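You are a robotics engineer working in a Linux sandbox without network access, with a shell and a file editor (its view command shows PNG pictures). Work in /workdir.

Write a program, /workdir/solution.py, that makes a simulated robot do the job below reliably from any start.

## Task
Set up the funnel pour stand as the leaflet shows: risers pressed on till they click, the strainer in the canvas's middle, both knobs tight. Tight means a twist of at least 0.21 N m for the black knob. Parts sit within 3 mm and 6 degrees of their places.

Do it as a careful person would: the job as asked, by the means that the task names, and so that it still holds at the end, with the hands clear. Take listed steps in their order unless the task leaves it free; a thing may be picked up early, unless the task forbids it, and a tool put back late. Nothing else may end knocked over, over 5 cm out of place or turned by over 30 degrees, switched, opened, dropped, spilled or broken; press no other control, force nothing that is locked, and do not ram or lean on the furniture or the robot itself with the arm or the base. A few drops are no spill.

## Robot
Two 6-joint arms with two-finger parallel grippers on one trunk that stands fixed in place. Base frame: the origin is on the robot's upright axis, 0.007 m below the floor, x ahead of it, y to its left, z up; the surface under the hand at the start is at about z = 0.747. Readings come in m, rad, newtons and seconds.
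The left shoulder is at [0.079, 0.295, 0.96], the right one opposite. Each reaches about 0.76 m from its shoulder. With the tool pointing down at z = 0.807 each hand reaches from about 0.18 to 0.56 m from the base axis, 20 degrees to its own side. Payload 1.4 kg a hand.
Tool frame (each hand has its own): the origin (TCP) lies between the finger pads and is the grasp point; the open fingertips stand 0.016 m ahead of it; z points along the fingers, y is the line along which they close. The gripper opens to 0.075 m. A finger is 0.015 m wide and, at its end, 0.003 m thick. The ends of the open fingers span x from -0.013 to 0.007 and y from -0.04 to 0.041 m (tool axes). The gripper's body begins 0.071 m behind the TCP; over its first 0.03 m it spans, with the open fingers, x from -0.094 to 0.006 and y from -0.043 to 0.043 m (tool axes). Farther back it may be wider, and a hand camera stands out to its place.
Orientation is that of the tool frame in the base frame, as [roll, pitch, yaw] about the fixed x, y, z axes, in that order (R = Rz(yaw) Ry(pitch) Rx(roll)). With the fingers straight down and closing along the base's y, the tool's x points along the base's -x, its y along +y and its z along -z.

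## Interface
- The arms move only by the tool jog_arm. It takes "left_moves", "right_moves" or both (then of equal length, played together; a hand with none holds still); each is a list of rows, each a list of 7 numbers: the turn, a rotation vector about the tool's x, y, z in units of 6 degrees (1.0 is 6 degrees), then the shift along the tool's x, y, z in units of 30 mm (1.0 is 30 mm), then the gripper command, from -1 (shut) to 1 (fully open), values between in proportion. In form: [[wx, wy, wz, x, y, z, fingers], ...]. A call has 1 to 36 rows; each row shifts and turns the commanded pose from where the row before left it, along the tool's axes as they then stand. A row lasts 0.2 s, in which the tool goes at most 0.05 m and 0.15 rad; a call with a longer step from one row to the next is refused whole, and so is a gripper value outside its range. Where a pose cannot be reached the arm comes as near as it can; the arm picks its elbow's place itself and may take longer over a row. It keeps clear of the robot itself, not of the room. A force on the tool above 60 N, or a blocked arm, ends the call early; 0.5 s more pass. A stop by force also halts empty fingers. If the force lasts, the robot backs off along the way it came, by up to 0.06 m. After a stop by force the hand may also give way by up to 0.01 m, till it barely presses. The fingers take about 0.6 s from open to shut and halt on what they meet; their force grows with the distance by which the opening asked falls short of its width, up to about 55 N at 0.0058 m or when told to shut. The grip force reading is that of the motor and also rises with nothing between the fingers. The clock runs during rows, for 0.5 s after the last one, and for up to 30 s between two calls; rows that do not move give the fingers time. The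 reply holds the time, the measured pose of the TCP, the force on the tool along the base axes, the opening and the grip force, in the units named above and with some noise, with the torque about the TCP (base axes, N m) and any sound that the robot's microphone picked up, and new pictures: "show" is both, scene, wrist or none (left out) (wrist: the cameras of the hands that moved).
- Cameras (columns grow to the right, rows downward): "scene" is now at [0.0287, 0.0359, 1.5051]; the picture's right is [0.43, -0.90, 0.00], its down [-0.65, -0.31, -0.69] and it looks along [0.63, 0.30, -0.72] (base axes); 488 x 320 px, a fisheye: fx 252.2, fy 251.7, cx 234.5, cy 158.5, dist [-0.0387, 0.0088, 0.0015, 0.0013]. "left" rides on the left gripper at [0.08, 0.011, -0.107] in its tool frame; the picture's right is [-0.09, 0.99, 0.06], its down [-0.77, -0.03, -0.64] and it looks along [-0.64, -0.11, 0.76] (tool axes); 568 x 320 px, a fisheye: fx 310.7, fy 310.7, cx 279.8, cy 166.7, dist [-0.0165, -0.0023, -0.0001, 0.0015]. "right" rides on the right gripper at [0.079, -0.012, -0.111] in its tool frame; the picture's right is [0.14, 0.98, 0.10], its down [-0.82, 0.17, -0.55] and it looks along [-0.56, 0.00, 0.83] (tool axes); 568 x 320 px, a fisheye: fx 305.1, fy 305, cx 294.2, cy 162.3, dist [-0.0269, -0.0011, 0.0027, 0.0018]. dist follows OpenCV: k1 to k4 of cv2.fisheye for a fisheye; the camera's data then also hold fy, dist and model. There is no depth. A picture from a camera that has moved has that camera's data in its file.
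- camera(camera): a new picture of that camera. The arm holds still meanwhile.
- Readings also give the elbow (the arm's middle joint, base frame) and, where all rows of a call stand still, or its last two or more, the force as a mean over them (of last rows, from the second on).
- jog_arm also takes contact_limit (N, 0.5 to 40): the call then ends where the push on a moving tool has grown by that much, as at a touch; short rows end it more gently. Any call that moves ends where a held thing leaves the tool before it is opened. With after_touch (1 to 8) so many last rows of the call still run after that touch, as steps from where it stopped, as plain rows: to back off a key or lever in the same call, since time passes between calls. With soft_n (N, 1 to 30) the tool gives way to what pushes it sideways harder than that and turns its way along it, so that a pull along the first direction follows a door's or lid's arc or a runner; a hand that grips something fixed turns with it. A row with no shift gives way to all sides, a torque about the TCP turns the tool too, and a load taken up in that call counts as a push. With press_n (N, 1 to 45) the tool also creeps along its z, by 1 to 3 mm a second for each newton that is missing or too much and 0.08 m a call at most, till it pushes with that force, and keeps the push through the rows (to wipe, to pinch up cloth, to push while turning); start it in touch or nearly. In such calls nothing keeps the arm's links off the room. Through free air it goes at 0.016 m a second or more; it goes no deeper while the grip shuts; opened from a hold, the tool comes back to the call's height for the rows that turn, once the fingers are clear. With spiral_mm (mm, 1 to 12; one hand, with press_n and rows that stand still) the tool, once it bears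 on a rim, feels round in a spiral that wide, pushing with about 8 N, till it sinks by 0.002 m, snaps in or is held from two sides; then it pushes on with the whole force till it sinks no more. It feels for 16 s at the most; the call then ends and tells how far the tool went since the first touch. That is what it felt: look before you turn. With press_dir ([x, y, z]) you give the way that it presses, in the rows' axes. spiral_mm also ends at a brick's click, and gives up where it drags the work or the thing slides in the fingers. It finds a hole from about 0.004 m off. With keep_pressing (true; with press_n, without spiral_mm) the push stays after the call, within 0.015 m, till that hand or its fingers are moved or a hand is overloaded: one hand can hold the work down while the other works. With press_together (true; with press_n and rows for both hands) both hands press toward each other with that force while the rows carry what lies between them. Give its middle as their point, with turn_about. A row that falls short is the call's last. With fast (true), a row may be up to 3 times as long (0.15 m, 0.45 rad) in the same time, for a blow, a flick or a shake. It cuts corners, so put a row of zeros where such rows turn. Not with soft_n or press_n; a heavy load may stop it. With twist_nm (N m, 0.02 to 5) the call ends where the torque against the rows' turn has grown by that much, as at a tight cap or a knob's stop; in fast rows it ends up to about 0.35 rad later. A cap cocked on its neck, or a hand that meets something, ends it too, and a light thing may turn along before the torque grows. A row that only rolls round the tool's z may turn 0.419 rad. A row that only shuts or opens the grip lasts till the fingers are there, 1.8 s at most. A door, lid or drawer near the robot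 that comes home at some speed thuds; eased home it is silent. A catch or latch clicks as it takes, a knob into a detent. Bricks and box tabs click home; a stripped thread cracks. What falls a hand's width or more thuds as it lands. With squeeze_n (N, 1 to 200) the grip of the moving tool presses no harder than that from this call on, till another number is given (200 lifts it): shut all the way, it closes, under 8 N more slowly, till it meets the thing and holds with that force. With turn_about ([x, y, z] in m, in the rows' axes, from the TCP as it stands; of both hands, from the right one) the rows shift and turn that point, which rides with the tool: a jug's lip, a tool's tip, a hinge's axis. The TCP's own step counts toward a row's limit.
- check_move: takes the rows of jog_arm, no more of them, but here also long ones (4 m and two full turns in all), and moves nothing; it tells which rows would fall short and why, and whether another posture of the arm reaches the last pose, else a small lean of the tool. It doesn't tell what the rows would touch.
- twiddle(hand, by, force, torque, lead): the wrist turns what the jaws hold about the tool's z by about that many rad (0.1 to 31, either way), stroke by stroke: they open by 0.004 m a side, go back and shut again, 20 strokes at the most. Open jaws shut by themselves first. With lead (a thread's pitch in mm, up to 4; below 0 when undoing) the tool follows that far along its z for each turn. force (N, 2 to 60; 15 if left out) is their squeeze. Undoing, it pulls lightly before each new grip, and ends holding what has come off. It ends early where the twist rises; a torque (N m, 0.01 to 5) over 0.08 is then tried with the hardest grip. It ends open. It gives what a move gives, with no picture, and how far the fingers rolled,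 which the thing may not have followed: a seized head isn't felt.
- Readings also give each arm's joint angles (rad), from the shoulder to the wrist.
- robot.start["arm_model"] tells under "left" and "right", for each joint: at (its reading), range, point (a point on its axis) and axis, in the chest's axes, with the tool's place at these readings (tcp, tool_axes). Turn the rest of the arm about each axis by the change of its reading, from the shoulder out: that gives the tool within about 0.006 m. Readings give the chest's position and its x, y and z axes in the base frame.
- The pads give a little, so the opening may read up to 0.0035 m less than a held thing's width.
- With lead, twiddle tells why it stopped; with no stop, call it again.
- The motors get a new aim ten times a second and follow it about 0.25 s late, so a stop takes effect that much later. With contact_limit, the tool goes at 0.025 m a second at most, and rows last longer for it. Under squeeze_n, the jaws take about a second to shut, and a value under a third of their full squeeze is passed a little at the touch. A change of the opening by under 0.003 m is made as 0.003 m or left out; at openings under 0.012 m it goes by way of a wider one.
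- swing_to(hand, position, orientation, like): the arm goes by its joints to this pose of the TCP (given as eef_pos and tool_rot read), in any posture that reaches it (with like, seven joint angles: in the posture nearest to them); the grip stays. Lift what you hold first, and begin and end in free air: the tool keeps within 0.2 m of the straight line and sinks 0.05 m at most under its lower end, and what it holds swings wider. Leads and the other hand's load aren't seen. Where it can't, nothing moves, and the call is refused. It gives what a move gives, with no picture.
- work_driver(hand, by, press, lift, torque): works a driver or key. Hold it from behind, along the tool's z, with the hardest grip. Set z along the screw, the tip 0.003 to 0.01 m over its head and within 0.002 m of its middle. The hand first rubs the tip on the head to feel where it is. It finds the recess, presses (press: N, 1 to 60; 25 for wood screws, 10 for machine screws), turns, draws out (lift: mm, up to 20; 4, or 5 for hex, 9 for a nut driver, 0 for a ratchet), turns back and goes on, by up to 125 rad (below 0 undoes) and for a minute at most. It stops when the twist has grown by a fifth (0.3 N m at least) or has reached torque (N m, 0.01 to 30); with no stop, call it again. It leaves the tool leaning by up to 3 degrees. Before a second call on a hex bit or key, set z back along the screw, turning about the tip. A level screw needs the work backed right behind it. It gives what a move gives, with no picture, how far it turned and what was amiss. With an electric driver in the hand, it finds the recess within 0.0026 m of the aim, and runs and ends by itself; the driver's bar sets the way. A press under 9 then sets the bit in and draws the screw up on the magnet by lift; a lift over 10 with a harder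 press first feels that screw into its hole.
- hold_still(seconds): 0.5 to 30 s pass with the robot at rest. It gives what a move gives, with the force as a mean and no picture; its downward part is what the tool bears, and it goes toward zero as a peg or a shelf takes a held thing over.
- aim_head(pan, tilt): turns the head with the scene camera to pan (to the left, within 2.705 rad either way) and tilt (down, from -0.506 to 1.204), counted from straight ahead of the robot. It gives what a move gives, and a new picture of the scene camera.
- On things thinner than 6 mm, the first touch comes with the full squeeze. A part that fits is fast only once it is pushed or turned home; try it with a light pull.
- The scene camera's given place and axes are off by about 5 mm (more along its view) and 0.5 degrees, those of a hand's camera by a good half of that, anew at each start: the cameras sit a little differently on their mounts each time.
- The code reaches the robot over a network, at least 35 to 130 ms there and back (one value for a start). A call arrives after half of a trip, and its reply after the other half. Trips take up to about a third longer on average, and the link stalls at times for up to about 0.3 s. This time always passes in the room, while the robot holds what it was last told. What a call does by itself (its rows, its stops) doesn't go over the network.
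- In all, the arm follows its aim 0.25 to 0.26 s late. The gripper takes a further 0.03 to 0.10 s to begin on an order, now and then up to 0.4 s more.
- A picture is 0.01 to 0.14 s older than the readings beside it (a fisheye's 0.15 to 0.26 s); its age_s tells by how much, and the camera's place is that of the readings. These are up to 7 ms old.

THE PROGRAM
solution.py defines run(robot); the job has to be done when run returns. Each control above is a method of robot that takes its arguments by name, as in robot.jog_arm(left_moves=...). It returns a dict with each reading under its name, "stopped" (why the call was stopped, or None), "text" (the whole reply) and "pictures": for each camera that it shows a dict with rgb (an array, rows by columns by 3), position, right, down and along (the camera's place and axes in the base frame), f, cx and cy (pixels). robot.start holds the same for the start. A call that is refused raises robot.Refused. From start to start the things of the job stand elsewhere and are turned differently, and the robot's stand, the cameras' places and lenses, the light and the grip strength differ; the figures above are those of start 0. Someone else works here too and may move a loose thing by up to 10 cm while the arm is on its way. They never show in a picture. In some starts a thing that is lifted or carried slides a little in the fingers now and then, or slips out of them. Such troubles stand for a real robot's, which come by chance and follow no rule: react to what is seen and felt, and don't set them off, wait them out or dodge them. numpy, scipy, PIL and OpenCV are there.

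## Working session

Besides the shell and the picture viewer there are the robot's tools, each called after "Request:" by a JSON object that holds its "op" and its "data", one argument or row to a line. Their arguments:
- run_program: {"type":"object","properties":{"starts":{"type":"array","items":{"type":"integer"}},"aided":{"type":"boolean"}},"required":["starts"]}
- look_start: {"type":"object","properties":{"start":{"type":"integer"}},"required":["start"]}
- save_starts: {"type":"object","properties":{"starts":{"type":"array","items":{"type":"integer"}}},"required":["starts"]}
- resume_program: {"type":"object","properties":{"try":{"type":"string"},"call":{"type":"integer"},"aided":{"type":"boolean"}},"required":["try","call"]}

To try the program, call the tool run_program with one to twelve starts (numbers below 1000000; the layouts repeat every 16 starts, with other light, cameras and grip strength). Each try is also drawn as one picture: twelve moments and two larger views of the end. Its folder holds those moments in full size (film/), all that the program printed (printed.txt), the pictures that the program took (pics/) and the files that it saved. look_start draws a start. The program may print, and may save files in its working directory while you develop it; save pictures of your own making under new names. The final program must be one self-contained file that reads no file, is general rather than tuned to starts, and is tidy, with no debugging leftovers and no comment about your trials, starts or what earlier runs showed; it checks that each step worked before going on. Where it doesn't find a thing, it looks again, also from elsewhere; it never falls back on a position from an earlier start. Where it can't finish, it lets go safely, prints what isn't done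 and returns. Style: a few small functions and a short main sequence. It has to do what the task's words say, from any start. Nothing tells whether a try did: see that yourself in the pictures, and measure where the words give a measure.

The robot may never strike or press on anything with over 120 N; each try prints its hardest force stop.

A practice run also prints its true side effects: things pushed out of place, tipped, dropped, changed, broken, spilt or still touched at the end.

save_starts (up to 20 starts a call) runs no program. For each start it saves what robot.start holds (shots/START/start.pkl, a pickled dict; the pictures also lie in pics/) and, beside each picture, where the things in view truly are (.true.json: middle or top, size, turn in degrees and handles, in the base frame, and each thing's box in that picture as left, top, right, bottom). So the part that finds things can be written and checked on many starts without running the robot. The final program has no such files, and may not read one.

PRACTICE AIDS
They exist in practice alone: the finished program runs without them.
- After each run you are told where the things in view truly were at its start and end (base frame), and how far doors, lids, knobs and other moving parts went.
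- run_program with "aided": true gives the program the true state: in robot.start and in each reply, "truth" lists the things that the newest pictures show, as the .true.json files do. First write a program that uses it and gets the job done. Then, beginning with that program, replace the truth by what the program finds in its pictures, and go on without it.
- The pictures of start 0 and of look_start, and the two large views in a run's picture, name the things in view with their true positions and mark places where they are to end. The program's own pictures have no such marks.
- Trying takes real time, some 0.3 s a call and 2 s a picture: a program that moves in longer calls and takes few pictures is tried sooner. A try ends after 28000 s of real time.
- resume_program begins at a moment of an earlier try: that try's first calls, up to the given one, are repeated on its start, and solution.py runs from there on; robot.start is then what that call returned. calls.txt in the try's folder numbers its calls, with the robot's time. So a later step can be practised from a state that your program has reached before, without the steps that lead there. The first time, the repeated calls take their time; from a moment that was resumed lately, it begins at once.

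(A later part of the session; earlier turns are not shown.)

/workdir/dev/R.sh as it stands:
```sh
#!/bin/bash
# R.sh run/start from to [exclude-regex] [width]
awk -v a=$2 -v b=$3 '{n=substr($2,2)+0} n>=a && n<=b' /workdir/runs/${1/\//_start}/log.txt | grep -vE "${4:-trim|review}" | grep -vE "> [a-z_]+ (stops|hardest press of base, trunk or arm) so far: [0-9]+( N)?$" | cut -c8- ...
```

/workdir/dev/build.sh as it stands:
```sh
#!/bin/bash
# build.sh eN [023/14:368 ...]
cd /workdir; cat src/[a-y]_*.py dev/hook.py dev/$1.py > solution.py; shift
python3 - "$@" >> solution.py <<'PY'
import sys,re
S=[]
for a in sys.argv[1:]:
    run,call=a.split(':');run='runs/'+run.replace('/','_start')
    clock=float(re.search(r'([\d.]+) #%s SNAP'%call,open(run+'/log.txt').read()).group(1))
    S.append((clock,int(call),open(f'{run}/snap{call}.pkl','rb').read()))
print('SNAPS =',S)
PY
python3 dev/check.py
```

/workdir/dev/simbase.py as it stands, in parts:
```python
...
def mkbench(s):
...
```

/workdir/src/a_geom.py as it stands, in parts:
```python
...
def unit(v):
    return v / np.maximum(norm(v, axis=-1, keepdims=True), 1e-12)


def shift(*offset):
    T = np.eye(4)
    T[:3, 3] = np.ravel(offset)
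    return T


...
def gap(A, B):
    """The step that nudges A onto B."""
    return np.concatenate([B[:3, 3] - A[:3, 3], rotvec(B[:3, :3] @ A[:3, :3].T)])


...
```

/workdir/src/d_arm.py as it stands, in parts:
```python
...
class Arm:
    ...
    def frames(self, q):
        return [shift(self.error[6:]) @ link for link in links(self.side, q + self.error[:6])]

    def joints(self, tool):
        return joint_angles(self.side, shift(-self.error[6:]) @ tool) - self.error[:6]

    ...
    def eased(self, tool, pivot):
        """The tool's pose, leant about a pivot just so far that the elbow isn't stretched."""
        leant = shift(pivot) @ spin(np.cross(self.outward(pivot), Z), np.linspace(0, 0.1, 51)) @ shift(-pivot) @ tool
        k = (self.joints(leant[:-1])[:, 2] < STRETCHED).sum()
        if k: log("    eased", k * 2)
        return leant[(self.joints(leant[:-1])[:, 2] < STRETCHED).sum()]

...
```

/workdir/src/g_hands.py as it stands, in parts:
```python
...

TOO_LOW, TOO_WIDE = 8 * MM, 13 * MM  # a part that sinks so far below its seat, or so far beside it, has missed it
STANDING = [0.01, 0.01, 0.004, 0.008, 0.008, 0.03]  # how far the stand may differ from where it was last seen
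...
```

```bash
cd /workdir && python3 - <<'EOF'
import glob,re,numpy as np,collections
for f in sum([sorted(glob.glob('/workdir/runs/%s*/log.txt'%r)) for r in('058','066','067','072')],[]):
    for l in open(f):
        if 'SNAP holding' in l: n=l.split()[-1]
        if ' tapped ' in l:
            v=[float(x) for x in re.findall(r'\[([^\]]*)\]',l)[1].split()]
            if np.hypot(*v[:2])>6.5: print(f[14:26],l.split()[1],v[:3],l[l.find('TRUE'):].strip())
EOF
bash dev/R.sh 066/64 1590 1660 "trim|cross" 170 | head -40
```

```text
058_start40/ #1839 [-6.3, 4.0, -3.2] TRUE [ 54.1   3.1 116. ] tilt 3 yaw -85 ERR [-4.9  2.2 -3.2]
058_start50/ #2136 [16.6, 30.1, 14.6] TRUE [-55.2  -3.1 116. ] tilt 3 yaw -17 ERR [ 4.5 13.4  5.5]
058_start50/ #2175 [12.5, 21.4, 25.9] TRUE [-50.    1.6 135. ] tilt 19 yaw -17 ERR [ 4.6 12.9  6.1]
058_start50/ #2202 [-6.1, -20.4, 3.1] TRUE [-61.2 -21.8 119. ] tilt 14 yaw -18 ERR [0.9 3.1 0. ]
058_start63/ #1607 [5.2, -4.3, 2.5] TRUE [-56.6   1.1 115. ] tilt 1 yaw 32 ERR [ 2.3 -3.1  3.2]
066_start64/ #1599 [-15.8, 11.3, 10.1] TRUE [ -1.   3. 115.] tilt 1 yaw 105 ERR [-6.1  3.9  8.6]
066_start64/ #1614 [18.1, -15.9, 34.9] TRUE [  2.  -6. 141.] tilt 43 yaw 97 ERR [-2.2  0.2  1.5]
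066_start64/ #1629 [-14.5, 10.2, 52.4] TRUE [ -4.   1. 164.] tilt 16 yaw 104 ERR [-8.3  7.4  3.3]
066_start64/ #1649 [-11.0, 1.1, 41.0] TRUE [ -4.  -0. 148.] tilt 5 yaw 106 ERR [-4.5 -0.5  7.8]
066_start64/ #1669 [10.1, 9.5, 44.0] TRUE [ 13.   6. 150.] tilt 5 yaw 106 ERR [-1.4 -0.3  8.7]
066_start64/ #1695 [11.4, 4.7, 65.6] TRUE [  1.   7. 178.] tilt 33 yaw 100 ERR [ 8.3 -4.3  2.4]
066_start64/ #1732 [14.7, 14.6, 79.3] TRUE [ -0.  26. 187.] tilt 37 yaw 96 ERR [ 14.4 -12.6   7.3]
066_start64/ #1744 [2.2, 11.3, 68.7] TRUE [-11.  17. 181.] tilt 34 yaw 101 ERR [13.3 -9.7  2.5]
066_start64/ #1766 [-1.0, 9.7, 62.7] TRUE [-13.  18. 167.] tilt 23 yaw 104 ERR [11.3 -8.9 10.6]
066_start64/ #1775 [-2.3, -6.1, 37.7] TRUE [ -9.  -2. 145.] tilt 8 yaw 105 ERR [ 6.2 -4.4  7.7]
066_start64/ #1785 [7.5, 4.1, 35.9] TRUE [  1.   7. 144.] tilt 7 yaw 106 ERR [ 6.4 -2.9  6.9]
066_start64/ #1794 [-6.5, 5.1, 37.9] TRUE [-10.   7. 147.] tilt 8 yaw 105 ERR [ 4.3 -2.7  5.8]
066_start64/ #1807 [-21.9, 10.8, 28.6] TRUE [  2.  -3. 139.] tilt 3 yaw 105 ERR [-11.4   6.8   1.3]
066_start64/ #1822 [-2.8, 10.8, 38.3] TRUE [ 12.   5. 142.] tilt 23 yaw 102 ERR [-11.6   4.9  11.1]
066_start64/ #1832 [-7.8, -2.7, 36.2] TRUE [  4.  -9. 140.] tilt 29 yaw 99 ERR [-11.5   6.5  11.2]
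066_start74/ #1966 [-4.9, 4.5, 1.2] TRUE [ 56.5   0.3 115. ] tilt 1 yaw -71 ERR [-4.9  3.6  1.2]
066_start75/ #1491 [-7.8, 8.1, 2.9] TRUE [-54.8   4.9 116. ] tilt 3 yaw -147 ERR [-5.2  0.4  1.6]
067_start107 #1503 [-6.6, 7.5, 4.0] TRUE [-54.9   3.9 115. ] tilt 1 yaw -179 ERR [-4.4  0.7  3.7]
072_start128 #1461 [5.9, -3.5, 3.8] TRUE [-56.   2. 115.] tilt 1 yaw -134 ERR [ 2.8 -3.1  3.5]
#1597 felt [0. 0. 0.] [-0. 2.5 2. -5.3 15.9 8.3] TRUE [-1. 3. 115.] tilt 1 yaw 105 ERR [1.5 -0.3 2. ]
#1598 anchor 0.537 [4. -1.2 -5.4 0.7 2.6 1. ]
#1598 side 0.364 [19.2 4.5 10.9 0.3 418.4 0.1]
#1599 hold 0.514 [-1. -0.1 -2.8 0.4 -130.7 -3.2]
#1599 anchor 0.610 [0.2 0.5 5.3 0.8 12.5 -4.5]
#1599 tapped [0. 0. 0.] [-15.8 11.3 10.1 137.1 266.8 9.7] TRUE [-1. 3. 115.] tilt 1 yaw 105 ERR [-6.1 3.9 8.6]
#1601 anchor 0.546 [4.4 -0.4 -2.2 -0.7 4.5 -1.4]
#1601 side 0.347 [31.1 6. 1.8 0.6 688.8 -0. ]
#1602 hold 0.219 [-0. -1.2 -1.1 13.1 -38.3 3.5]
#1602 anchor 0.546 [1.7 -0. 4.3 3.7 11. -2.4]
#1603 > jog_arm left hand out of reach, approached as far as the arm can: row 8 (row 8: joint 4 at its end (1 is at the shoulder); short by 0.002 m and 0.07 rad)
#1612 felt [0. 0. 0.] [-11.3 1.1 25.6 44.5 45.4 12.1] TRUE [2. -6. 141.] tilt 43 yaw 97 ERR [-11.8 5.6 -0.5]
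#1613 anchor 0.575 [4.2 -1.1 -3.9 1.1 -0.7 1.1]
#1613 side 0.384 [-33.8 3.3 4.2 1.2 -786.2 0.2]
#1614 hold 0.526 [-3.2 -0.1 0.1 12.5 40.7 0.3]
#1614 anchor 0.509 [-3.7 -1.4 1.8 8. 8.7 -7.4]
#1614 tapped [0. 0. 0.] [18.1 -15.9 34.9 -330. -600.7 -6.3] TRUE [2. -6. 141.] tilt 43 yaw 97 ERR [-2.2 0.2 1.5]
#1616 anchor 0.566 [5.1 0.5 -4.3 0.7 -12.1 -1.3]
#1616 side 0.416 [-4.7 4. -0.7 2. -167.6 1.1]
#1617 hold 0.469 [-0.5 0. 0.2 -2.5 25. 2.8]
#1617 anchor 0.375 [0.5 5.1 8.2 -3.1 1.2 -10.4]
#1629 tapped [3.7 2.1 0. ] [-14.5 10.2 52.4 53.8 66. -0.8] TRUE [-4. 1. 164.] tilt 16 yaw 104 ERR [-8.3 7.4 3.3]
#1631 anchor 0.549 [7.7 0.4 -4.4 1. 3.8 -1.3]
#1631 side 0.327 [-7. 0.6 -3.2 0.9 -159.5 0.7]
#1632 hold 0.546 [-2.9 -0.2 0. 2.6 -38.4 1.7]
#1632 anchor 0.525 [-4.3 0.4 3.2 2.3 11.9 -2.6]
#1649 tapped [-3.7 -2.1 0. ] [-11. 1.1 41. 48.8 74.2 8.3] TRUE [-4. -0. 148.] tilt 5 yaw 106 ERR [-4.5 -0.5 7.8]
#1651 anchor 0.547 [1.4 0.7 -0.7 -1.3 3.5 1.2]
#1651 side 0.384 [-0.3 1.8 1.2 0.4 -1.5 0.3]
#1652 hold 0.604 [-1.6 -0.1 -1.9 1.3 -39.1 2. ]
#1652 anchor 0.485 [-2.7 -0.8 6. -4.3 8.1 -8.3]
```

```bash
cd /workdir && sed -i 's/TOO_LOW, TOO_WIDE = 8 \* MM, 13 \* MM/TOO_LOW, TOO_WIDE = 8 * MM, 15 * MM/' src/g_hands.py && python3 - <<'EOF'
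exec(open('/workdir/dev/simbase.py').read())
b=mkbench(10);a=b.arms[0]
for d in -.02,-.005,0,.005,.012,.03:
    T=shift(d*unit(np.array([.52,.33,0])))@a.frames(np.array([0.517, 1.087, 0.278, 1.021, 1.203, -0.41]))[2];p=T[:3,3]-.06*Z;t=time.time();E=a.eased(T,p)
    print(d,a.joints(T)[2].round(2),a.joints(E),gap(T,E)*1000,'%.4f'%(time.time()-t))
EOF
bash dev/build.sh full
```

```text
-0.02 0.77 [ 0.52  0.83  0.77  0.79  1.2  -0.41] [0. 0. 0. 0. 0. 0.] 0.0034
-0.005 0.51 [ 0.52  0.94  0.57  0.87  1.2  -0.41] [-0.4  -0.27 -0.    4.44 -6.66  0.  ] 0.0006
0 0.28 [ 0.52  0.94  0.57  0.85  1.2  -0.41] [ -1.2   -0.8   -0.02  13.31 -19.97  -0.  ] 0.0006
0.005 0.24 [ 0.52  0.95  0.56  0.83  1.2  -0.41] [ -1.9   -1.26  -0.04  21.06 -31.63  -0.  ] 0.0007
0.012 0.24 [ 0.52  0.96  0.57  0.8   1.2  -0.41] [ -3.    -1.99  -0.11  33.24 -49.95   0.  ] 0.0005
0.03 0.24 [ 0.52  1.04  0.43  0.81  1.2  -0.4 ] [ -4.99  -3.32  -0.3   55.36 -83.28   0.  ] 0.0005
ok 1.5s
```

Request:
{"op": "run_program", "data": {
  "starts": [138,148,149,150,151,152,153,154,156,157,158,162],
  "aided": true
}}

```text
start 138: the program ran to its end; ended at 4606 s after 2408 calls; force stops 0; side effects: none; picture: runs/075_start138/film.png
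truly, at the start (base frame, m): drip pan middle [0.562, 0.045, 0.763], turned -77.0 degrees; primed canvas middle [0.524, 0.308, 0.791], turned 154.0 degrees; pink strainer middle [0.361, -0.388, 0.759], turned 162.0 degrees; square post middle [0.293, 0.295, 0.756], turned 88.0 degrees; square post middle [0.372, 0.342, 0.756], turned 78.0 degrees; oak bridge middle [0.34, 0.035, 0.765], turned 102.0 degrees; purple funnel middle [0.467, -0.296, 0.779], turned 180.0 degrees; white funnel middle [0.479, -0.376, 0.779], turned -49.0 degrees; teal funnel middle [0.704, -0.355, 0.779], turned 154.0 degrees; yellow riser middle [0.67, -0.213, 0.761], turned 55.0 degrees; yellow riser middle [0.351, -0.223, 0.761], turned -176.0 degrees; yellow riser middle [0.458, -0.206, 0.761], turned -100.0 degrees; yellow riser middle [0.412, -0.24, 0.761], turned 44.0 degrees; black knob middle [0.533, -0.382, 0.754], turned -92.0 degrees; wooden trestle middle [0.328, 0.023, 0.753], turned -93.0 degrees; wooden rest middle [0.524, 0.308, 0.771], turned -84.0 degrees
truly, at the end (base frame, m): drip pan middle [0.553, 0.043, 0.763], turned -76.0 degrees; primed canvas middle [0.553, 0.044, 0.793], turned 104.0 degrees; pink strainer middle [0.555, 0.044, 0.814], turned 131.0 degrees; square post middle [0.524, 0.164, 0.825], turned -76.0 degrees; square post middle [0.583, -0.078, 0.825], turned 14.0 degrees; oak bridge middle [0.554, 0.043, 0.884], turned 103.0 degrees; purple funnel middle [0.467, -0.296, 0.779], turned 180.0 degrees; white funnel middle [0.479, -0.376, 0.779], turned -49.0 degrees; teal funnel middle [0.704, -0.355, 0.779], turned 154.0 degrees; black knob middle [0.583, -0.078, 0.902], turned 159.0 degrees; black knob middle [0.592, 0.108, 0.809], turned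 59.0 degrees; white box lid flap middle [0.332, 0.824, 0.747], turned to 0.0 degrees (shut 90.0, open 0.0)
truly, parts that move: white box lid flap turns from 90 (shut) to 0 (open) degrees: 0 at the start, 0 to 0 on the way, 0 at the end; white box right lid wing turns from 90 (shut) to 0 (open) degrees: 0 at the start, 0 to 0 on the way, 0 at the end
Not finished: the knob isn't in its place. Not in place: purple funnel, teal funnel, white funnel, knob.

start 148: the program ran to its end; ended at 2961 s after 1631 calls; force stops 0; side effects: none; picture: runs/075_start148/film.png
truly, at the start (base frame, m): drip pan middle [0.543, -0.017, 0.75], turned 83.0 degrees; primed canvas middle [0.704, 0.252, 0.778], turned -161.0 degrees; pink strainer middle [0.307, -0.466, 0.746], turned -124.0 degrees; square post middle [0.363, 0.271, 0.743], turned 63.0 degrees; square post middle [0.486, 0.334, 0.743], turned 70.0 degrees; oak bridge middle [0.376, -0.089, 0.752], turned -78.0 degrees; purple funnel middle [0.624, -0.238, 0.766], turned -16.0 degrees; white funnel middle [0.467, -0.29, 0.766], turned 77.0 degrees; teal funnel middle [0.694, -0.446, 0.766], turned -32.0 degrees; yellow riser middle [0.34, -0.362, 0.748], turned -14.0 degrees; yellow riser middle [0.375, -0.471, 0.748], turned 127.0 degrees; yellow riser middle [0.649, -0.344, 0.748], turned -115.0 degrees; yellow riser middle [0.363, -0.271, 0.748], turned -116.0 degrees; black knob middle [0.457, -0.21, 0.741], turned 65.0 degrees; black knob middle [0.42, -0.352, 0.741], turned 145.0 degrees; wooden trestle middle [0.373, -0.072, 0.74], turned -85.0 degrees
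truly, at the end (base frame, m): drip pan middle [0.543, -0.017, 0.75], turned 83.0 degrees; primed canvas middle [0.542, -0.016, 0.78], turned 172.0 degrees; pink strainer middle [0.542, -0.016, 0.801], turned 77.0 degrees; square post middle [0.526, -0.141, 0.812], turned 80.0 degrees; square post middle [0.559, 0.107, 0.812], turned -10.0 degrees; oak bridge middle [0.542, -0.016, 0.871], turned -97.0 degrees; purple funnel middle [0.535, -0.071, 0.881], turned -116.0 degrees; white funnel middle [0.541, -0.016, 0.881], turned 68.0 degrees; teal funnel middle [0.55, 0.04, 0.881], turned 28.0 degrees; black knob middle [0.526, -0.141, 0.884], turned -91.0 degrees; black knob middle [0.559, 0.107, 0.884], turned -78.0 degrees
The stand is set up.

start 149: the program ran to its end; ended at 2823 s after 1613 calls; force stops 0; side effects: none; picture: runs/075_start149/film.png
truly, at the start (base frame, m): drip pan middle [0.45, 0.048, 0.752], turned -83.0 degrees; primed canvas middle [0.511, 0.386, 0.78], turned 164.0 degrees; pink strainer middle [0.346, -0.363, 0.748], turned -39.0 degrees; square post middle [0.224, 0.36, 0.745], turned 76.0 degrees; square post middle [0.348, 0.323, 0.745], turned 47.0 degrees; oak bridge middle [0.276, 0.05, 0.754], turned 94.0 degrees; purple funnel middle [0.252, -0.397, 0.768], turned -138.0 degrees; white funnel middle [0.224, -0.216, 0.768], turned 18.0 degrees; teal funnel middle [0.581, -0.231, 0.768], turned 170.0 degrees; yellow riser middle [0.332, -0.298, 0.75], turned 49.0 degrees; yellow riser middle [0.204, -0.013, 0.75], turned 64.0 degrees; yellow riser middle [0.203, -0.306, 0.75], turned -150.0 degrees; yellow riser middle [0.331, -0.167, 0.75], turned 153.0 degrees; black knob middle [0.257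, -0.141, 0.743], turned -47.0 degrees; black knob middle [0.193, -0.105, 0.743], turned 54.0 degrees; wooden trestle middle [0.273, 0.068, 0.742], turned -91.0 degrees
truly, at the end (base frame, m): drip pan middle [0.45, 0.048, 0.752], turned -83.0 degrees; primed canvas middle [0.452, 0.048, 0.782], turned 97.0 degrees; pink strainer middle [0.453, 0.047, 0.803], turned 156.0 degrees; square post middle [0.436, 0.173, 0.814], turned -85.0 degrees; square post middle [0.465, -0.076, 0.814], turned 95.0 degrees; oak bridge middle [0.45, 0.048, 0.873], turned 97.0 degrees; purple funnel middle [0.444, 0.104, 0.883], turned 102.0 degrees; white funnel middle [0.451, 0.048, 0.883], turned -21.0 degrees; teal funnel middle [0.458, -0.007, 0.883], turned -160.0 degrees; black knob middle [0.465, -0.076, 0.886], turned 32.0 degrees; black knob middle [0.436, 0.173, 0.886], turned 9.0 degrees; wooden rest middle [0.499, 0.365, 0.76], turned -104.0 degrees; white box lid flap middle [0.334, 0.86, 0.736], turned to 0.0 degrees (shut 90.0, open 0.0)
truly, parts that move: white box lid flap turns from 90 (shut) to 0 (open) degrees: 0 at the start, 0 to 0 on the way, 0 at the end
The stand is set up.

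start 150: the program ran to its end; ended at 3152 s after 1747 calls; force stops 0; side effects: none; picture: runs/075_start150/film.png
truly, at the start (base frame, m): drip pan middle [0.497, 0.251, 0.755], turned -73.0 degrees; primed canvas middle [0.429, 0.474, 0.783], turned 162.0 degrees; pink strainer middle [0.337, 0.159, 0.751], turned 151.0 degrees; square post middle [0.255, 0.431, 0.748], turned 124.0 degrees; square post middle [0.327, 0.46, 0.748], turned 106.0 degrees; oak bridge middle [0.242, 0.217, 0.757], turned 96.0 degrees; purple funnel middle [0.432, -0.133, 0.771], turned 145.0 degrees; white funnel middle [0.303, -0.143, 0.771], turned 90.0 degrees; teal funnel middle [0.319, 0.26, 0.771], turned -114.0 degrees; yellow riser middle [0.499, -0.251, 0.753], turned -39.0 degrees; yellow riser middle [0.269, 0.014, 0.753], turned -21.0 degrees; yellow riser middle [0.345, -0.058, 0.753], turned 179.0 degrees; yellow riser middle [0.645, -0.116, 0.753], turned 125.0 degrees; black knob middle [0.346, -0.214, 0.746], turned 57.0 degrees; black knob middle [0.627, -0.218, 0.746], turned 22.0 degrees; wooden trestle middle [0.23, 0.219, 0.745], turned -82.0 degrees
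truly, at the end (base frame, m): drip pan middle [0.498, 0.252, 0.755], turned -73.0 degrees; primed canvas middle [0.498, 0.252, 0.785], turned 107.0 degrees; pink strainer middle [0.5, 0.251, 0.806], turned -154.0 degrees; square post middle [0.461, 0.371, 0.817], turned -75.0 degrees; square post middle [0.535, 0.133, 0.817], turned -74.0 degrees; oak bridge middle [0.499, 0.253, 0.876], turned -72.0 degrees; purple funnel middle [0.482, 0.305, 0.886], turned -42.0 degrees; white funnel middle [0.5, 0.252, 0.886], turned -72.0 degrees; teal funnel middle [0.517, 0.199, 0.886], turned 125.0 degrees; black knob middle [0.535, 0.134, 0.889], turned 142.0 degrees; black knob middle [0.461, 0.371, 0.889], turned 54.0 degrees; wooden rest middle [0.417, 0.477, 0.763], turned -88.0 degrees; wooden trestle middle [0.23, 0.219, 0.745], turned -82.0 degrees
The stand is set up.

start 151: the program ran to its end; ended at 4085 s after 2258 calls; force stops 0; side effects: none; picture: runs/075_start151/film.png
truly, at the start (base frame, m): drip pan middle [0.558, -0.061, 0.757], turned -79.0 degrees; primed canvas middle [0.666, 0.205, 0.785], turned 89.0 degrees; pink strainer middle [0.35, -0.337, 0.753], turned -108.0 degrees; square post middle [0.418, 0.196, 0.75], turned 93.0 degrees; square post middle [0.531, 0.243, 0.75], turned 71.0 degrees; oak bridge middle [0.373, -0.093, 0.759], turned 96.0 degrees; purple funnel middle [0.516, -0.508, 0.773], turned -156.0 degrees; white funnel middle [0.726, -0.514, 0.773], turned 167.0 degrees; teal funnel middle [0.513, -0.421, 0.773], turned 135.0 degrees; yellow riser middle [0.485, -0.35, 0.755], turned 63.0 degrees; yellow riser middle [0.418, -0.521, 0.755], turned -104.0 degrees; yellow riser middle [0.69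, -0.257, 0.755], turned 108.0 degrees; yellow riser middle [0.44, -0.25, 0.755], turned -90.0 degrees; black knob middle [0.762, -0.432, 0.748], turned -148.0 degrees; black knob middle [0.426, -0.336, 0.748], turned -18.0 degrees; wooden trestle middle [0.365, -0.104, 0.747], turned -95.0 degrees
truly, at the end (base frame, m): drip pan middle [0.56, -0.061, 0.757], turned -79.0 degrees; primed canvas middle [0.56, -0.06, 0.787], turned 100.0 degrees; pink strainer middle [0.56, -0.059, 0.808], turned 129.0 degrees; square post middle [0.583, -0.184, 0.819], turned 8.0 degrees; square post middle [0.536, 0.062, 0.819], turned 9.0 degrees; oak bridge middle [0.56, -0.06, 0.878], turned 101.0 degrees; purple funnel middle [0.55, -0.004, 0.888], turned 175.0 degrees; white funnel middle [0.56, -0.06, 0.888], turned -81.0 degrees; teal funnel middle [0.571, -0.115, 0.888], turned -53.0 degrees; black knob middle [0.536, 0.062, 0.891], turned 63.0 degrees; black knob middle [0.583, -0.184, 0.891], turned 58.0 degrees
The stand is set up.

start 152: the program ran to its end; ended at 3342 s after 1943 calls; force stops 0; side effects: none; picture: runs/075_start152/film.png
truly, at the start (base frame, m): drip pan middle [0.538, -0.104, 0.761], turned -88.0 degrees; primed canvas middle [0.577, 0.169, 0.789], turned 61.0 degrees; pink strainer middle [0.262, -0.434, 0.757], turned -8.0 degrees; square post middle [0.345, 0.198, 0.754], turned 72.0 degrees; square post middle [0.454, 0.172, 0.754], turned 44.0 degrees; oak bridge middle [0.36, -0.025, 0.763], turned 90.0 degrees; purple funnel middle [0.635, -0.41, 0.777], turned -163.0 degrees; white funnel middle [0.329, -0.442, 0.777], turned -25.0 degrees; teal funnel middle [0.433, -0.563, 0.777], turned 68.0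 degrees; yellow riser middle [0.463, -0.305, 0.759], turned -171.0 degrees; yellow riser middle [0.317, -0.326, 0.759], turned -103.0 degrees; yellow riser middle [0.297, -0.228, 0.759], turned -160.0 degrees; yellow riser middle [0.38, -0.499, 0.759], turned -92.0 degrees; black knob middle [0.267, -0.532, 0.752], turned -85.0 degrees; black knob middle [0.615, -0.476, 0.752], turned -141.0 degrees; funnel stand middle [0.541, -0.402, 0.762], turned -111.0 degrees
truly, at the end (base frame, m): drip pan middle [0.538, -0.104, 0.761], turned -88.0 degrees; primed canvas middle [0.539, -0.103, 0.791], turned 92.0 degrees; pink strainer middle [0.538, -0.102, 0.812], turned -96.0 degrees; square post middle [0.534, 0.021, 0.823], turned -90.0 degrees; square post middle [0.542, -0.228, 0.823], turned 90.0 degrees; oak bridge middle [0.538, -0.103, 0.882], turned 92.0 degrees; purple funnel middle [0.536, -0.046, 0.892], turned -127.0 degrees; white funnel middle [0.538, -0.102, 0.892], turned 18.0 degrees; teal funnel middle [0.54, -0.159, 0.892], turned -155.0 degrees; yellow riser middle [0.497, -0.147, 0.772], turned 92.0 degrees; yellow riser middle [0.581, -0.144, 0.772], turned -58.0 degrees; black knob middle [0.541, -0.228, 0.895], turned 175.0 degrees; black knob middle [0.534, 0.021, 0.895], turned -54.0 degrees; white box right lid wing middle [0.422, 0.805, 0.745], turned to 0.0 degrees (shut 90.0, open 0.0)
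truly, parts that move: white box right lid wing turns from 90 (shut) to 0 (open) degrees: 0 at the start, 0 to 0 on the way, 0 at the end; white box lid flap turns from 90 (shut) to 0 (open) degrees: 0 at the start, 0 to 0 on the way, 0 at the end
The stand is set up.

start 153: the program ran to its end; ended at 5501 s after 2797 calls; force stops 0; side effects: rig funnel white on the floor; picture: runs/075_start153/film.png
truly, at the start (base frame, m): drip pan middle [0.556, 0.032, 0.762], turned -74.0 degrees; primed canvas middle [0.593, 0.34, 0.79], turned -156.0 degrees; pink strainer middle [0.401, -0.441, 0.758], turned -81.0 degrees; square post middle [0.463, 0.3, 0.755], turned 87.0 degrees; square post middle [0.395, 0.299, 0.755], turned 106.0 degrees; oak bridge middle [0.347, 0.065, 0.764], turned 103.0 degrees; purple funnel middle [0.358, -0.301, 0.778], turned -23.0 degrees; white funnel middle [0.509, -0.437, 0.778], turned 74.0 degrees; teal funnel middle [0.362, -0.221, 0.778], turned -125.0 degrees; yellow riser middle [0.35, -0.408, 0.76], turned -69.0 degrees; yellow riser middle [0.675, -0.198, 0.76], turned -55.0 degrees; yellow riser middle [0.512, -0.226, 0.76], turned -175.0 degrees; yellow riser middle [0.434, -0.305, 0.76], turned -136.0 degrees; black knob middle [0.682, -0.4, 0.753], turned 32.0 degrees; black knob middle [0.392, -0.132, 0.753], turned -111.0 degrees; wooden trestle middle [0.368, 0.067, 0.752], turned -65.0 degrees
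truly, at the end (base frame, m): drip pan middle [0.555, 0.032, 0.762], turned -74.0 degrees; primed canvas middle [0.555, 0.031, 0.792], turned -165.0 degrees; pink strainer middle [0.555, 0.031, 0.813], turned -67.0 degrees; square post middle [0.521, 0.152, 0.824], turned -77.0 degrees; square post middle [0.589, -0.089, 0.824], turned 14.0 degrees; oak bridge middle [0.555, 0.031, 0.883], turned 105.0 degrees; purple funnel middle [0.541, 0.086, 0.893], turned 135.0 degrees; white funnel middle [0.665, -0.901, 0.021], turned -47.0 degrees; teal funnel middle [0.362, -0.221, 0.778], turned -125.0 degrees; black knob middle [0.521, 0.153, 0.896], turned -134.0 degrees; black knob middle [0.589, -0.09, 0.896], turned 30.0 degrees; white box lid flap middle [0.359, 0.829, 0.746], turned to 0.0 degrees (shut 90.0, open 0.0)
truly, parts that move: white box lid flap turns from 90 (shut) to 0 (open) degrees: 0 at the start, 0 to 0 on the way, 0 at the end; white box right lid wing turns from 90 (shut) to 0 (open) degrees: 0 at the start, 0 to 0 on the way, 0 at the end
Not finished: the white funnel isn't in its place. Not in place: teal funnel, white funnel.

start 154: the program ran to its end; ended at 3446 s after 1959 calls; force stops 0; side effects: none; picture: runs/075_start154/film.png
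truly, at the start (base frame, m): drip pan middle [0.562, 0.045, 0.763], turned -77.0 degrees; primed canvas middle [0.524, 0.308, 0.791], turned 154.0 degrees; pink strainer middle [0.361, -0.388, 0.759], turned 162.0 degrees; square post middle [0.293, 0.295, 0.756], turned 88.0 degrees; square post middle [0.372, 0.342, 0.756], turned 78.0 degrees; oak bridge middle [0.34, 0.035, 0.765], turned 102.0 degrees; purple funnel middle [0.467, -0.296, 0.779], turned 180.0 degrees; white funnel middle [0.479, -0.376, 0.779], turned -49.0 degrees; teal funnel middle [0.704, -0.355, 0.779], turned 154.0 degrees; yellow riser middle [0.67, -0.213, 0.761], turned 55.0 degrees; yellow riser middle [0.351, -0.223, 0.761], turned -176.0 degrees; yellow riser middle [0.458, -0.206, 0.761], turned -100.0 degrees; yellow riser middle [0.412, -0.24, 0.761], turned 44.0 degrees; black knob middle [0.533, -0.382, 0.754], turned -92.0 degrees; black knob middle [0.775, -0.248, 0.754], turned 174.0 degrees; wooden trestle middle [0.328, 0.023, 0.753], turned -93.0 degrees
truly, at the end (base frame, m): drip pan middle [0.567, 0.044, 0.763], turned -76.0 degrees; primed canvas middle [0.568, 0.044, 0.793], turned 104.0 degrees; pink strainer middle [0.567, 0.043, 0.814], turned 134.0 degrees; square post middle [0.536, 0.165, 0.825], turned -78.0 degrees; square post middle [0.597, -0.078, 0.825], turned 12.0 degrees; oak bridge middle [0.567, 0.044, 0.884], turned 104.0 degrees; purple funnel middle [0.554, 0.099, 0.894], turned -71.0 degrees; white funnel middle [0.567, 0.045, 0.894], turned 97.0 degrees; teal funnel middle [0.582, -0.01, 0.894], turned -153.0 degrees; black knob middle [0.597, -0.078, 0.897], turned 23.0 degrees; black knob middle [0.536, 0.165, 0.897], turned -22.0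 degrees; white box lid flap middle [0.332, 0.824, 0.747], turned to 0.0 degrees (shut 90.0, open 0.0)
truly, parts that move: white box lid flap turns from 90 (shut) to 0 (open) degrees: 0 at the start, 0 to 0 on the way, 0 at the end; white box right lid wing turns from 90 (shut) to 0 (open) degrees: 0 at the start, 0 to 0 on the way, 0 at the end; white box lid turns from 90 (shut) to 0 (open) degrees: 0 at the start, 0 to 0 on the way, 0 at the end
The stand is set up.

start 156: the program ran to its end; ended at 3016 s after 1711 calls; force stops 0; side effects: none; picture: runs/075_start156/film.png
truly, at the start (base frame, m): drip pan middle [0.555, -0.069, 0.765], turned -90.0 degrees; primed canvas middle [0.568, 0.187, 0.793], turned 110.0 degrees; pink strainer middle [0.723, -0.341, 0.76], turned -39.0 degrees; square post middle [0.401, 0.225, 0.758], turned 85.0 degrees; square post middle [0.463, 0.251, 0.758], turned 97.0 degrees; oak bridge middle [0.389, -0.007, 0.767], turned -98.0 degrees; purple funnel middle [0.499, -0.51, 0.781], turned 8.0 degrees; white funnel middle [0.307, -0.472, 0.781], turned 80.0 degrees; teal funnel middle [0.308, -0.154, 0.781], turned 167.0 degrees; yellow riser middle [0.311, -0.221, 0.763], turned -10.0 degrees; yellow riser middle [0.378, -0.285, 0.763], turned -85.0 degrees; yellow riser middle [0.474, -0.365, 0.763], turned -48.0 degrees; yellow riser middle [0.64, -0.519, 0.763], turned -57.0 degrees; black knob middle [0.466, -0.28, 0.756], turned -63.0 degrees; black knob middle [0.312, -0.371, 0.756], turned 144.0 degrees; wooden rest middle [0.568, 0.187, 0.773], turned -101.0 degrees
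truly, at the end (base frame, m): drip pan middle [0.555, -0.069, 0.765], turned -90.0 degrees; primed canvas middle [0.555, -0.069, 0.795], turned 90.0 degrees; pink strainer middle [0.556, -0.068, 0.816], turned 132.0 degrees; square post middle [0.555, -0.195, 0.827], turned 89.0 degrees; square post middle [0.556, 0.056, 0.827], turned -93.0 degrees; oak bridge middle [0.556, -0.07, 0.886], turned -90.0 degrees; purple funnel middle [0.557, -0.014, 0.896], turned -56.0 degrees; white funnel middle [0.557, -0.069, 0.896], turned 139.0 degrees; teal funnel middle [0.557, -0.125, 0.896], turned -16.0 degrees; yellow riser middle [0.597, -0.111, 0.776], turned 133.0 degrees; yellow riser middle [0.513, -0.111, 0.776], turned -43.0 degrees; black knob middle [0.556, -0.195, 0.899], turned -37.0 degrees; black knob middle [0.557, 0.056, 0.899], turned 73.0 degrees
The stand is set up.

start 157: the program ran to its end; ended at 2781 s after 1601 calls; force stops 0; side effects: none; picture: runs/075_start157/film.png
truly, at the start (base frame, m): drip pan middle [0.454, 0.026, 0.753], turned 90.0 degrees; primed canvas middle [0.447, 0.299, 0.781], turned 157.0 degrees; pink strainer middle [0.417, -0.364, 0.748], turned -3.0 degrees; square post middle [0.235, 0.307, 0.746], turned 90.0 degrees; square post middle [0.324, 0.354, 0.746], turned 51.0 degrees; oak bridge middle [0.282, 0.082, 0.755], turned 82.0 degrees; purple funnel middle [0.234, -0.371, 0.769], turned -70.0 degrees; white funnel middle [0.282, -0.45, 0.769], turned -6.0 degrees; teal funnel middle [0.588, -0.267, 0.769], turned 159.0 degrees; yellow riser middle [0.381, -0.259, 0.751], turned 99.0 degrees; yellow riser middle [0.231, -0.295, 0.751], turned 11.0 degrees; yellow riser middle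 [0.605, -0.168, 0.751], turned -114.0 degrees; yellow riser middle [0.249, -0.199, 0.751], turned 29.0 degrees; black knob middle [0.287, -0.364, 0.744], turned -8.0 degrees; black knob middle [0.296, -0.178, 0.744], turned 123.0 degrees; funnel stand middle [0.5, -0.261, 0.754], turned -82.0 degrees
truly, at the end (base frame, m): drip pan middle [0.454, 0.026, 0.753], turned 90.0 degrees; primed canvas middle [0.454, 0.026, 0.782], turned 89.0 degrees; pink strainer middle [0.454, 0.026, 0.803], turned -154.0 degrees; square post middle [0.452, -0.099, 0.815], turned 87.0 degrees; square post middle [0.454, 0.151, 0.815], turned -93.0 degrees; oak bridge middle [0.453, 0.026, 0.874], turned 90.0 degrees; purple funnel middle [0.452, -0.03, 0.884], turned 18.0 degrees; white funnel middle [0.452, 0.026, 0.884], turned 155.0 degrees; teal funnel middle [0.452, 0.082, 0.884], turned -134.0 degrees; black knob middle [0.452, -0.099, 0.887], turned 164.0 degrees; black knob middle [0.454, 0.151, 0.887], turned -64.0 degrees; white box lid flap middle [0.369, 0.835, 0.737], turned to 0.0 degrees (shut 90.0, open 0.0)
truly, parts that move: white box lid flap turns from 90 (shut) to 0 (open) degrees: 0 at the start, 0 to 0 on the way, 0 at the end
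The stand is set up.

start 158: the program ran to its end; ended at 2557 s after 1400 calls; force stops 0; side effects: none; picture: runs/075_start158/film.png
truly, at the start (base frame, m): drip pan middle [0.458, 0.031, 0.751], turned 76.0 degrees; primed canvas middle [0.51, 0.323, 0.779], turned 79.0 degrees; pink strainer middle [0.395, -0.275, 0.746], turned -174.0 degrees; square post middle [0.284, 0.239, 0.744], turned 70.0 degrees; square post middle [0.392, 0.333, 0.744], turned 83.0 degrees; oak bridge middle [0.281, -0.003, 0.753], turned 99.0 degrees; purple funnel middle [0.636, -0.226, 0.767], turned 1.0 degrees; white funnel middle [0.523, -0.379, 0.767], turned -164.0 degrees; teal funnel middle [0.383, -0.184, 0.767], turned -177.0 degrees; yellow riser middle [0.237, -0.297, 0.749], turned -103.0 degrees; yellow riser middle [0.267, -0.408, 0.749], turned -25.0 degrees; yellow riser middle [0.213, -0.203, 0.749], turned 113.0 degrees; yellow riser middle [0.348, -0.378, 0.749], turned -20.0 degrees; black knob middle [0.213, -0.345, 0.742], turned 131.0 degrees; black knob middle [0.585, -0.33, 0.742], turned -145.0 degrees; wooden trestle middle [0.274, -0.018, 0.741], turned -83.0 degrees
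truly, at the end (base frame, m): drip pan middle [0.458, 0.031, 0.751], turned 76.0 degrees; primed canvas middle [0.458, 0.031, 0.78], turned -14.0 degrees; pink strainer middle [0.459, 0.03, 0.801], turned -160.0 degrees; square post middle [0.428, -0.091, 0.812], turned -16.0 degrees; square post middle [0.488, 0.152, 0.812], turned -106.0 degrees; oak bridge middle [0.457, 0.031, 0.872], turned 76.0 degrees; purple funnel middle [0.445, -0.023, 0.882], turned 89.0 degrees; white funnel middle [0.458, 0.032, 0.882], turned -60.0 degrees; teal funnel middle [0.472, 0.085, 0.882], turned 84.0 degrees; black knob middle [0.488, 0.152, 0.885], turned -57.0 degrees; black knob middle [0.428, -0.091, 0.885], turned -5.0 degrees
The stand is set up.

start 162: the program ran to its end; ended at 3559 s after 2019 calls; force stops 0; side effects: none; picture: runs/075_start162/film.png
truly, at the start (base frame, m): drip pan middle [0.591, 0.04, 0.766], turned 88.0 degrees; primed canvas middle [0.595, 0.316, 0.794], turned 83.0 degrees; pink strainer middle [0.535, -0.452, 0.762], turned 41.0 degrees; square post middle [0.399, 0.198, 0.759], turned 81.0 degrees; square post middle [0.538, 0.314, 0.759], turned 81.0 degrees; oak bridge middle [0.416, -0.071, 0.768], turned 76.0 degrees; purple funnel middle [0.41, -0.302, 0.782], turned 19.0 degrees; white funnel middle [0.723, -0.313, 0.782], turned -8.0 degrees; teal funnel middle [0.341, -0.282, 0.782], turned -96.0 degrees; yellow riser middle [0.504, -0.305, 0.764], turned 62.0 degrees; yellow riser middle [0.7, -0.214, 0.764], turned -128.0 degrees; yellow riser middle [0.499, -0.378, 0.764], turned -177.0 degrees; yellow riser middle [0.405, -0.43, 0.764], turned -156.0 degrees; black knob middle [0.518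, -0.212, 0.757], turned -149.0 degrees; black knob middle [0.325, -0.182, 0.757], turned -24.0 degrees; wooden trestle middle [0.43, -0.064, 0.756], turned -96.0 degrees
truly, at the end (base frame, m): drip pan middle [0.599, 0.042, 0.766], turned 87.0 degrees; primed canvas middle [0.6, 0.043, 0.796], turned 87.0 degrees; pink strainer middle [0.599, 0.043, 0.817], turned 20.0 degrees; square post middle [0.606, 0.167, 0.828], turned -5.0 degrees; square post middle [0.593, -0.082, 0.828], turned 86.0 degrees; oak bridge middle [0.6, 0.042, 0.887], turned 88.0 degrees; purple funnel middle [0.596, -0.015, 0.897], turned 73.0 degrees; white funnel middle [0.6, 0.041, 0.897], turned 33.0 degrees; teal funnel middle [0.602, 0.097, 0.897], turned -69.0 degrees; black knob middle [0.593, -0.082, 0.9], turned -18.0 degrees; black knob middle [0.606, 0.167, 0.9], turned 64.0 degrees
The stand is set up.
```

```bash
cd /workdir && grep -H "SETBACK" runs/075*/log.txt | sed 's/runs.075_start//; s/.log.txt//' | cut -c1-125; for s in 138 153; do grep -E "SNAP" runs/075_start$s/log.txt | tail -6; done
```

```text
138:1874.5 #1020 SETBACK post stopped in row 5 (left hand): the held thing left the tool; the commanded pose is now the measu
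138:2486.6 #1378 SETBACK knob the knob isn't where it was seen
138:2833.8 #1584 SETBACK knob no hand can bring the knob to its place
138:2845.6 #1590 SETBACK knob no hand can bring the knob to its place
138:3133.6 #1737 SETBACK knob the knob isn't to be found
138:3539.9 #1924 SETBACK knob the knob isn't to be found
138:3754.4 #2021 SETBACK knob the knob isn't to be found
138:3963.8 #2117 SETBACK knob the knob isn't to be found
138:4380.9 #2306 SETBACK knob the knob isn't to be found
138:4595.1 #2403 SETBACK knob the knob isn't to be found
151: 876.5 #465 SETBACK riser the fingers missed the riser
151:1698.6 #933 SETBACK post the post doesn't go in
151:2223.6 #1224 SETBACK knob no hand can bring the knob to its place
151:2244.6 #1232 SETBACK knob no hand can bring the knob to its place
151:2265.8 #1240 SETBACK knob no hand can bring the knob to its place
151:2290.1 #1251 SETBACK knob no hand can bring the knob to its place
151:2311.4 #1259 SETBACK knob no hand can bring the knob to its place
151:2332.6 #1267 SETBACK knob no hand can bring the knob to its place
151:2356.6 #1278 SETBACK knob no hand can bring the knob to its place
152:1191.7 #683 SETBACK post the post isn't where it was seen
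152:1525.8 #882 SETBACK bridge stopped in row 5 (right hand): the held thing left the tool; the commanded pose is now the mea
153: 712.1 #356 SETBACK riser the fingers missed the riser
153:1266.9 #656 SETBACK riser the riser isn't where it was seen
153:3667.4 #1951 SETBACK white funnel the white funnel isn't to be found
153:3870.2 #2046 SETBACK white funnel the white funnel isn't to be found
153:4089.3 #2147 SETBACK white funnel the white funnel isn't to be found
153:4514.3 #2340 SETBACK white funnel the white funnel isn't where it was seen
153:4689.4 #2417 SETBACK white funnel the white funnel isn't to be found
153:4890.8 #2512 SETBACK white funnel the white funnel isn't to be found
153:5283.2 #2697 SETBACK white funnel the white funnel isn't to be found
153:5487.9 #2792 SETBACK white funnel the white funnel isn't to be found
154:1990.0 #1133 SETBACK knob no hand can bring the knob to its place
156: 210.1 #85 SETBACK riser the riser isn't where it was seen
158: 212.0 #88 SETBACK riser the riser isn't where it was seen
2104.1 #1149 SNAP holding post
2180.4 #1193 SNAP post
2204.1 #1209 SNAP holding bridge
2462.9 #1367 SNAP bridge
2603.8 #1452 SNAP holding knob
2753.8 #1535 SNAP knob
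2092.5 #1124 SNAP holding knob
2235.1 #1202 SNAP knob
2338.1 #1260 SNAP holding knob
2760.2 #1473 SNAP knob
3384.6 #1814 SNAP holding purple funnel
3453.0 #1856 SNAP purple funnel
```

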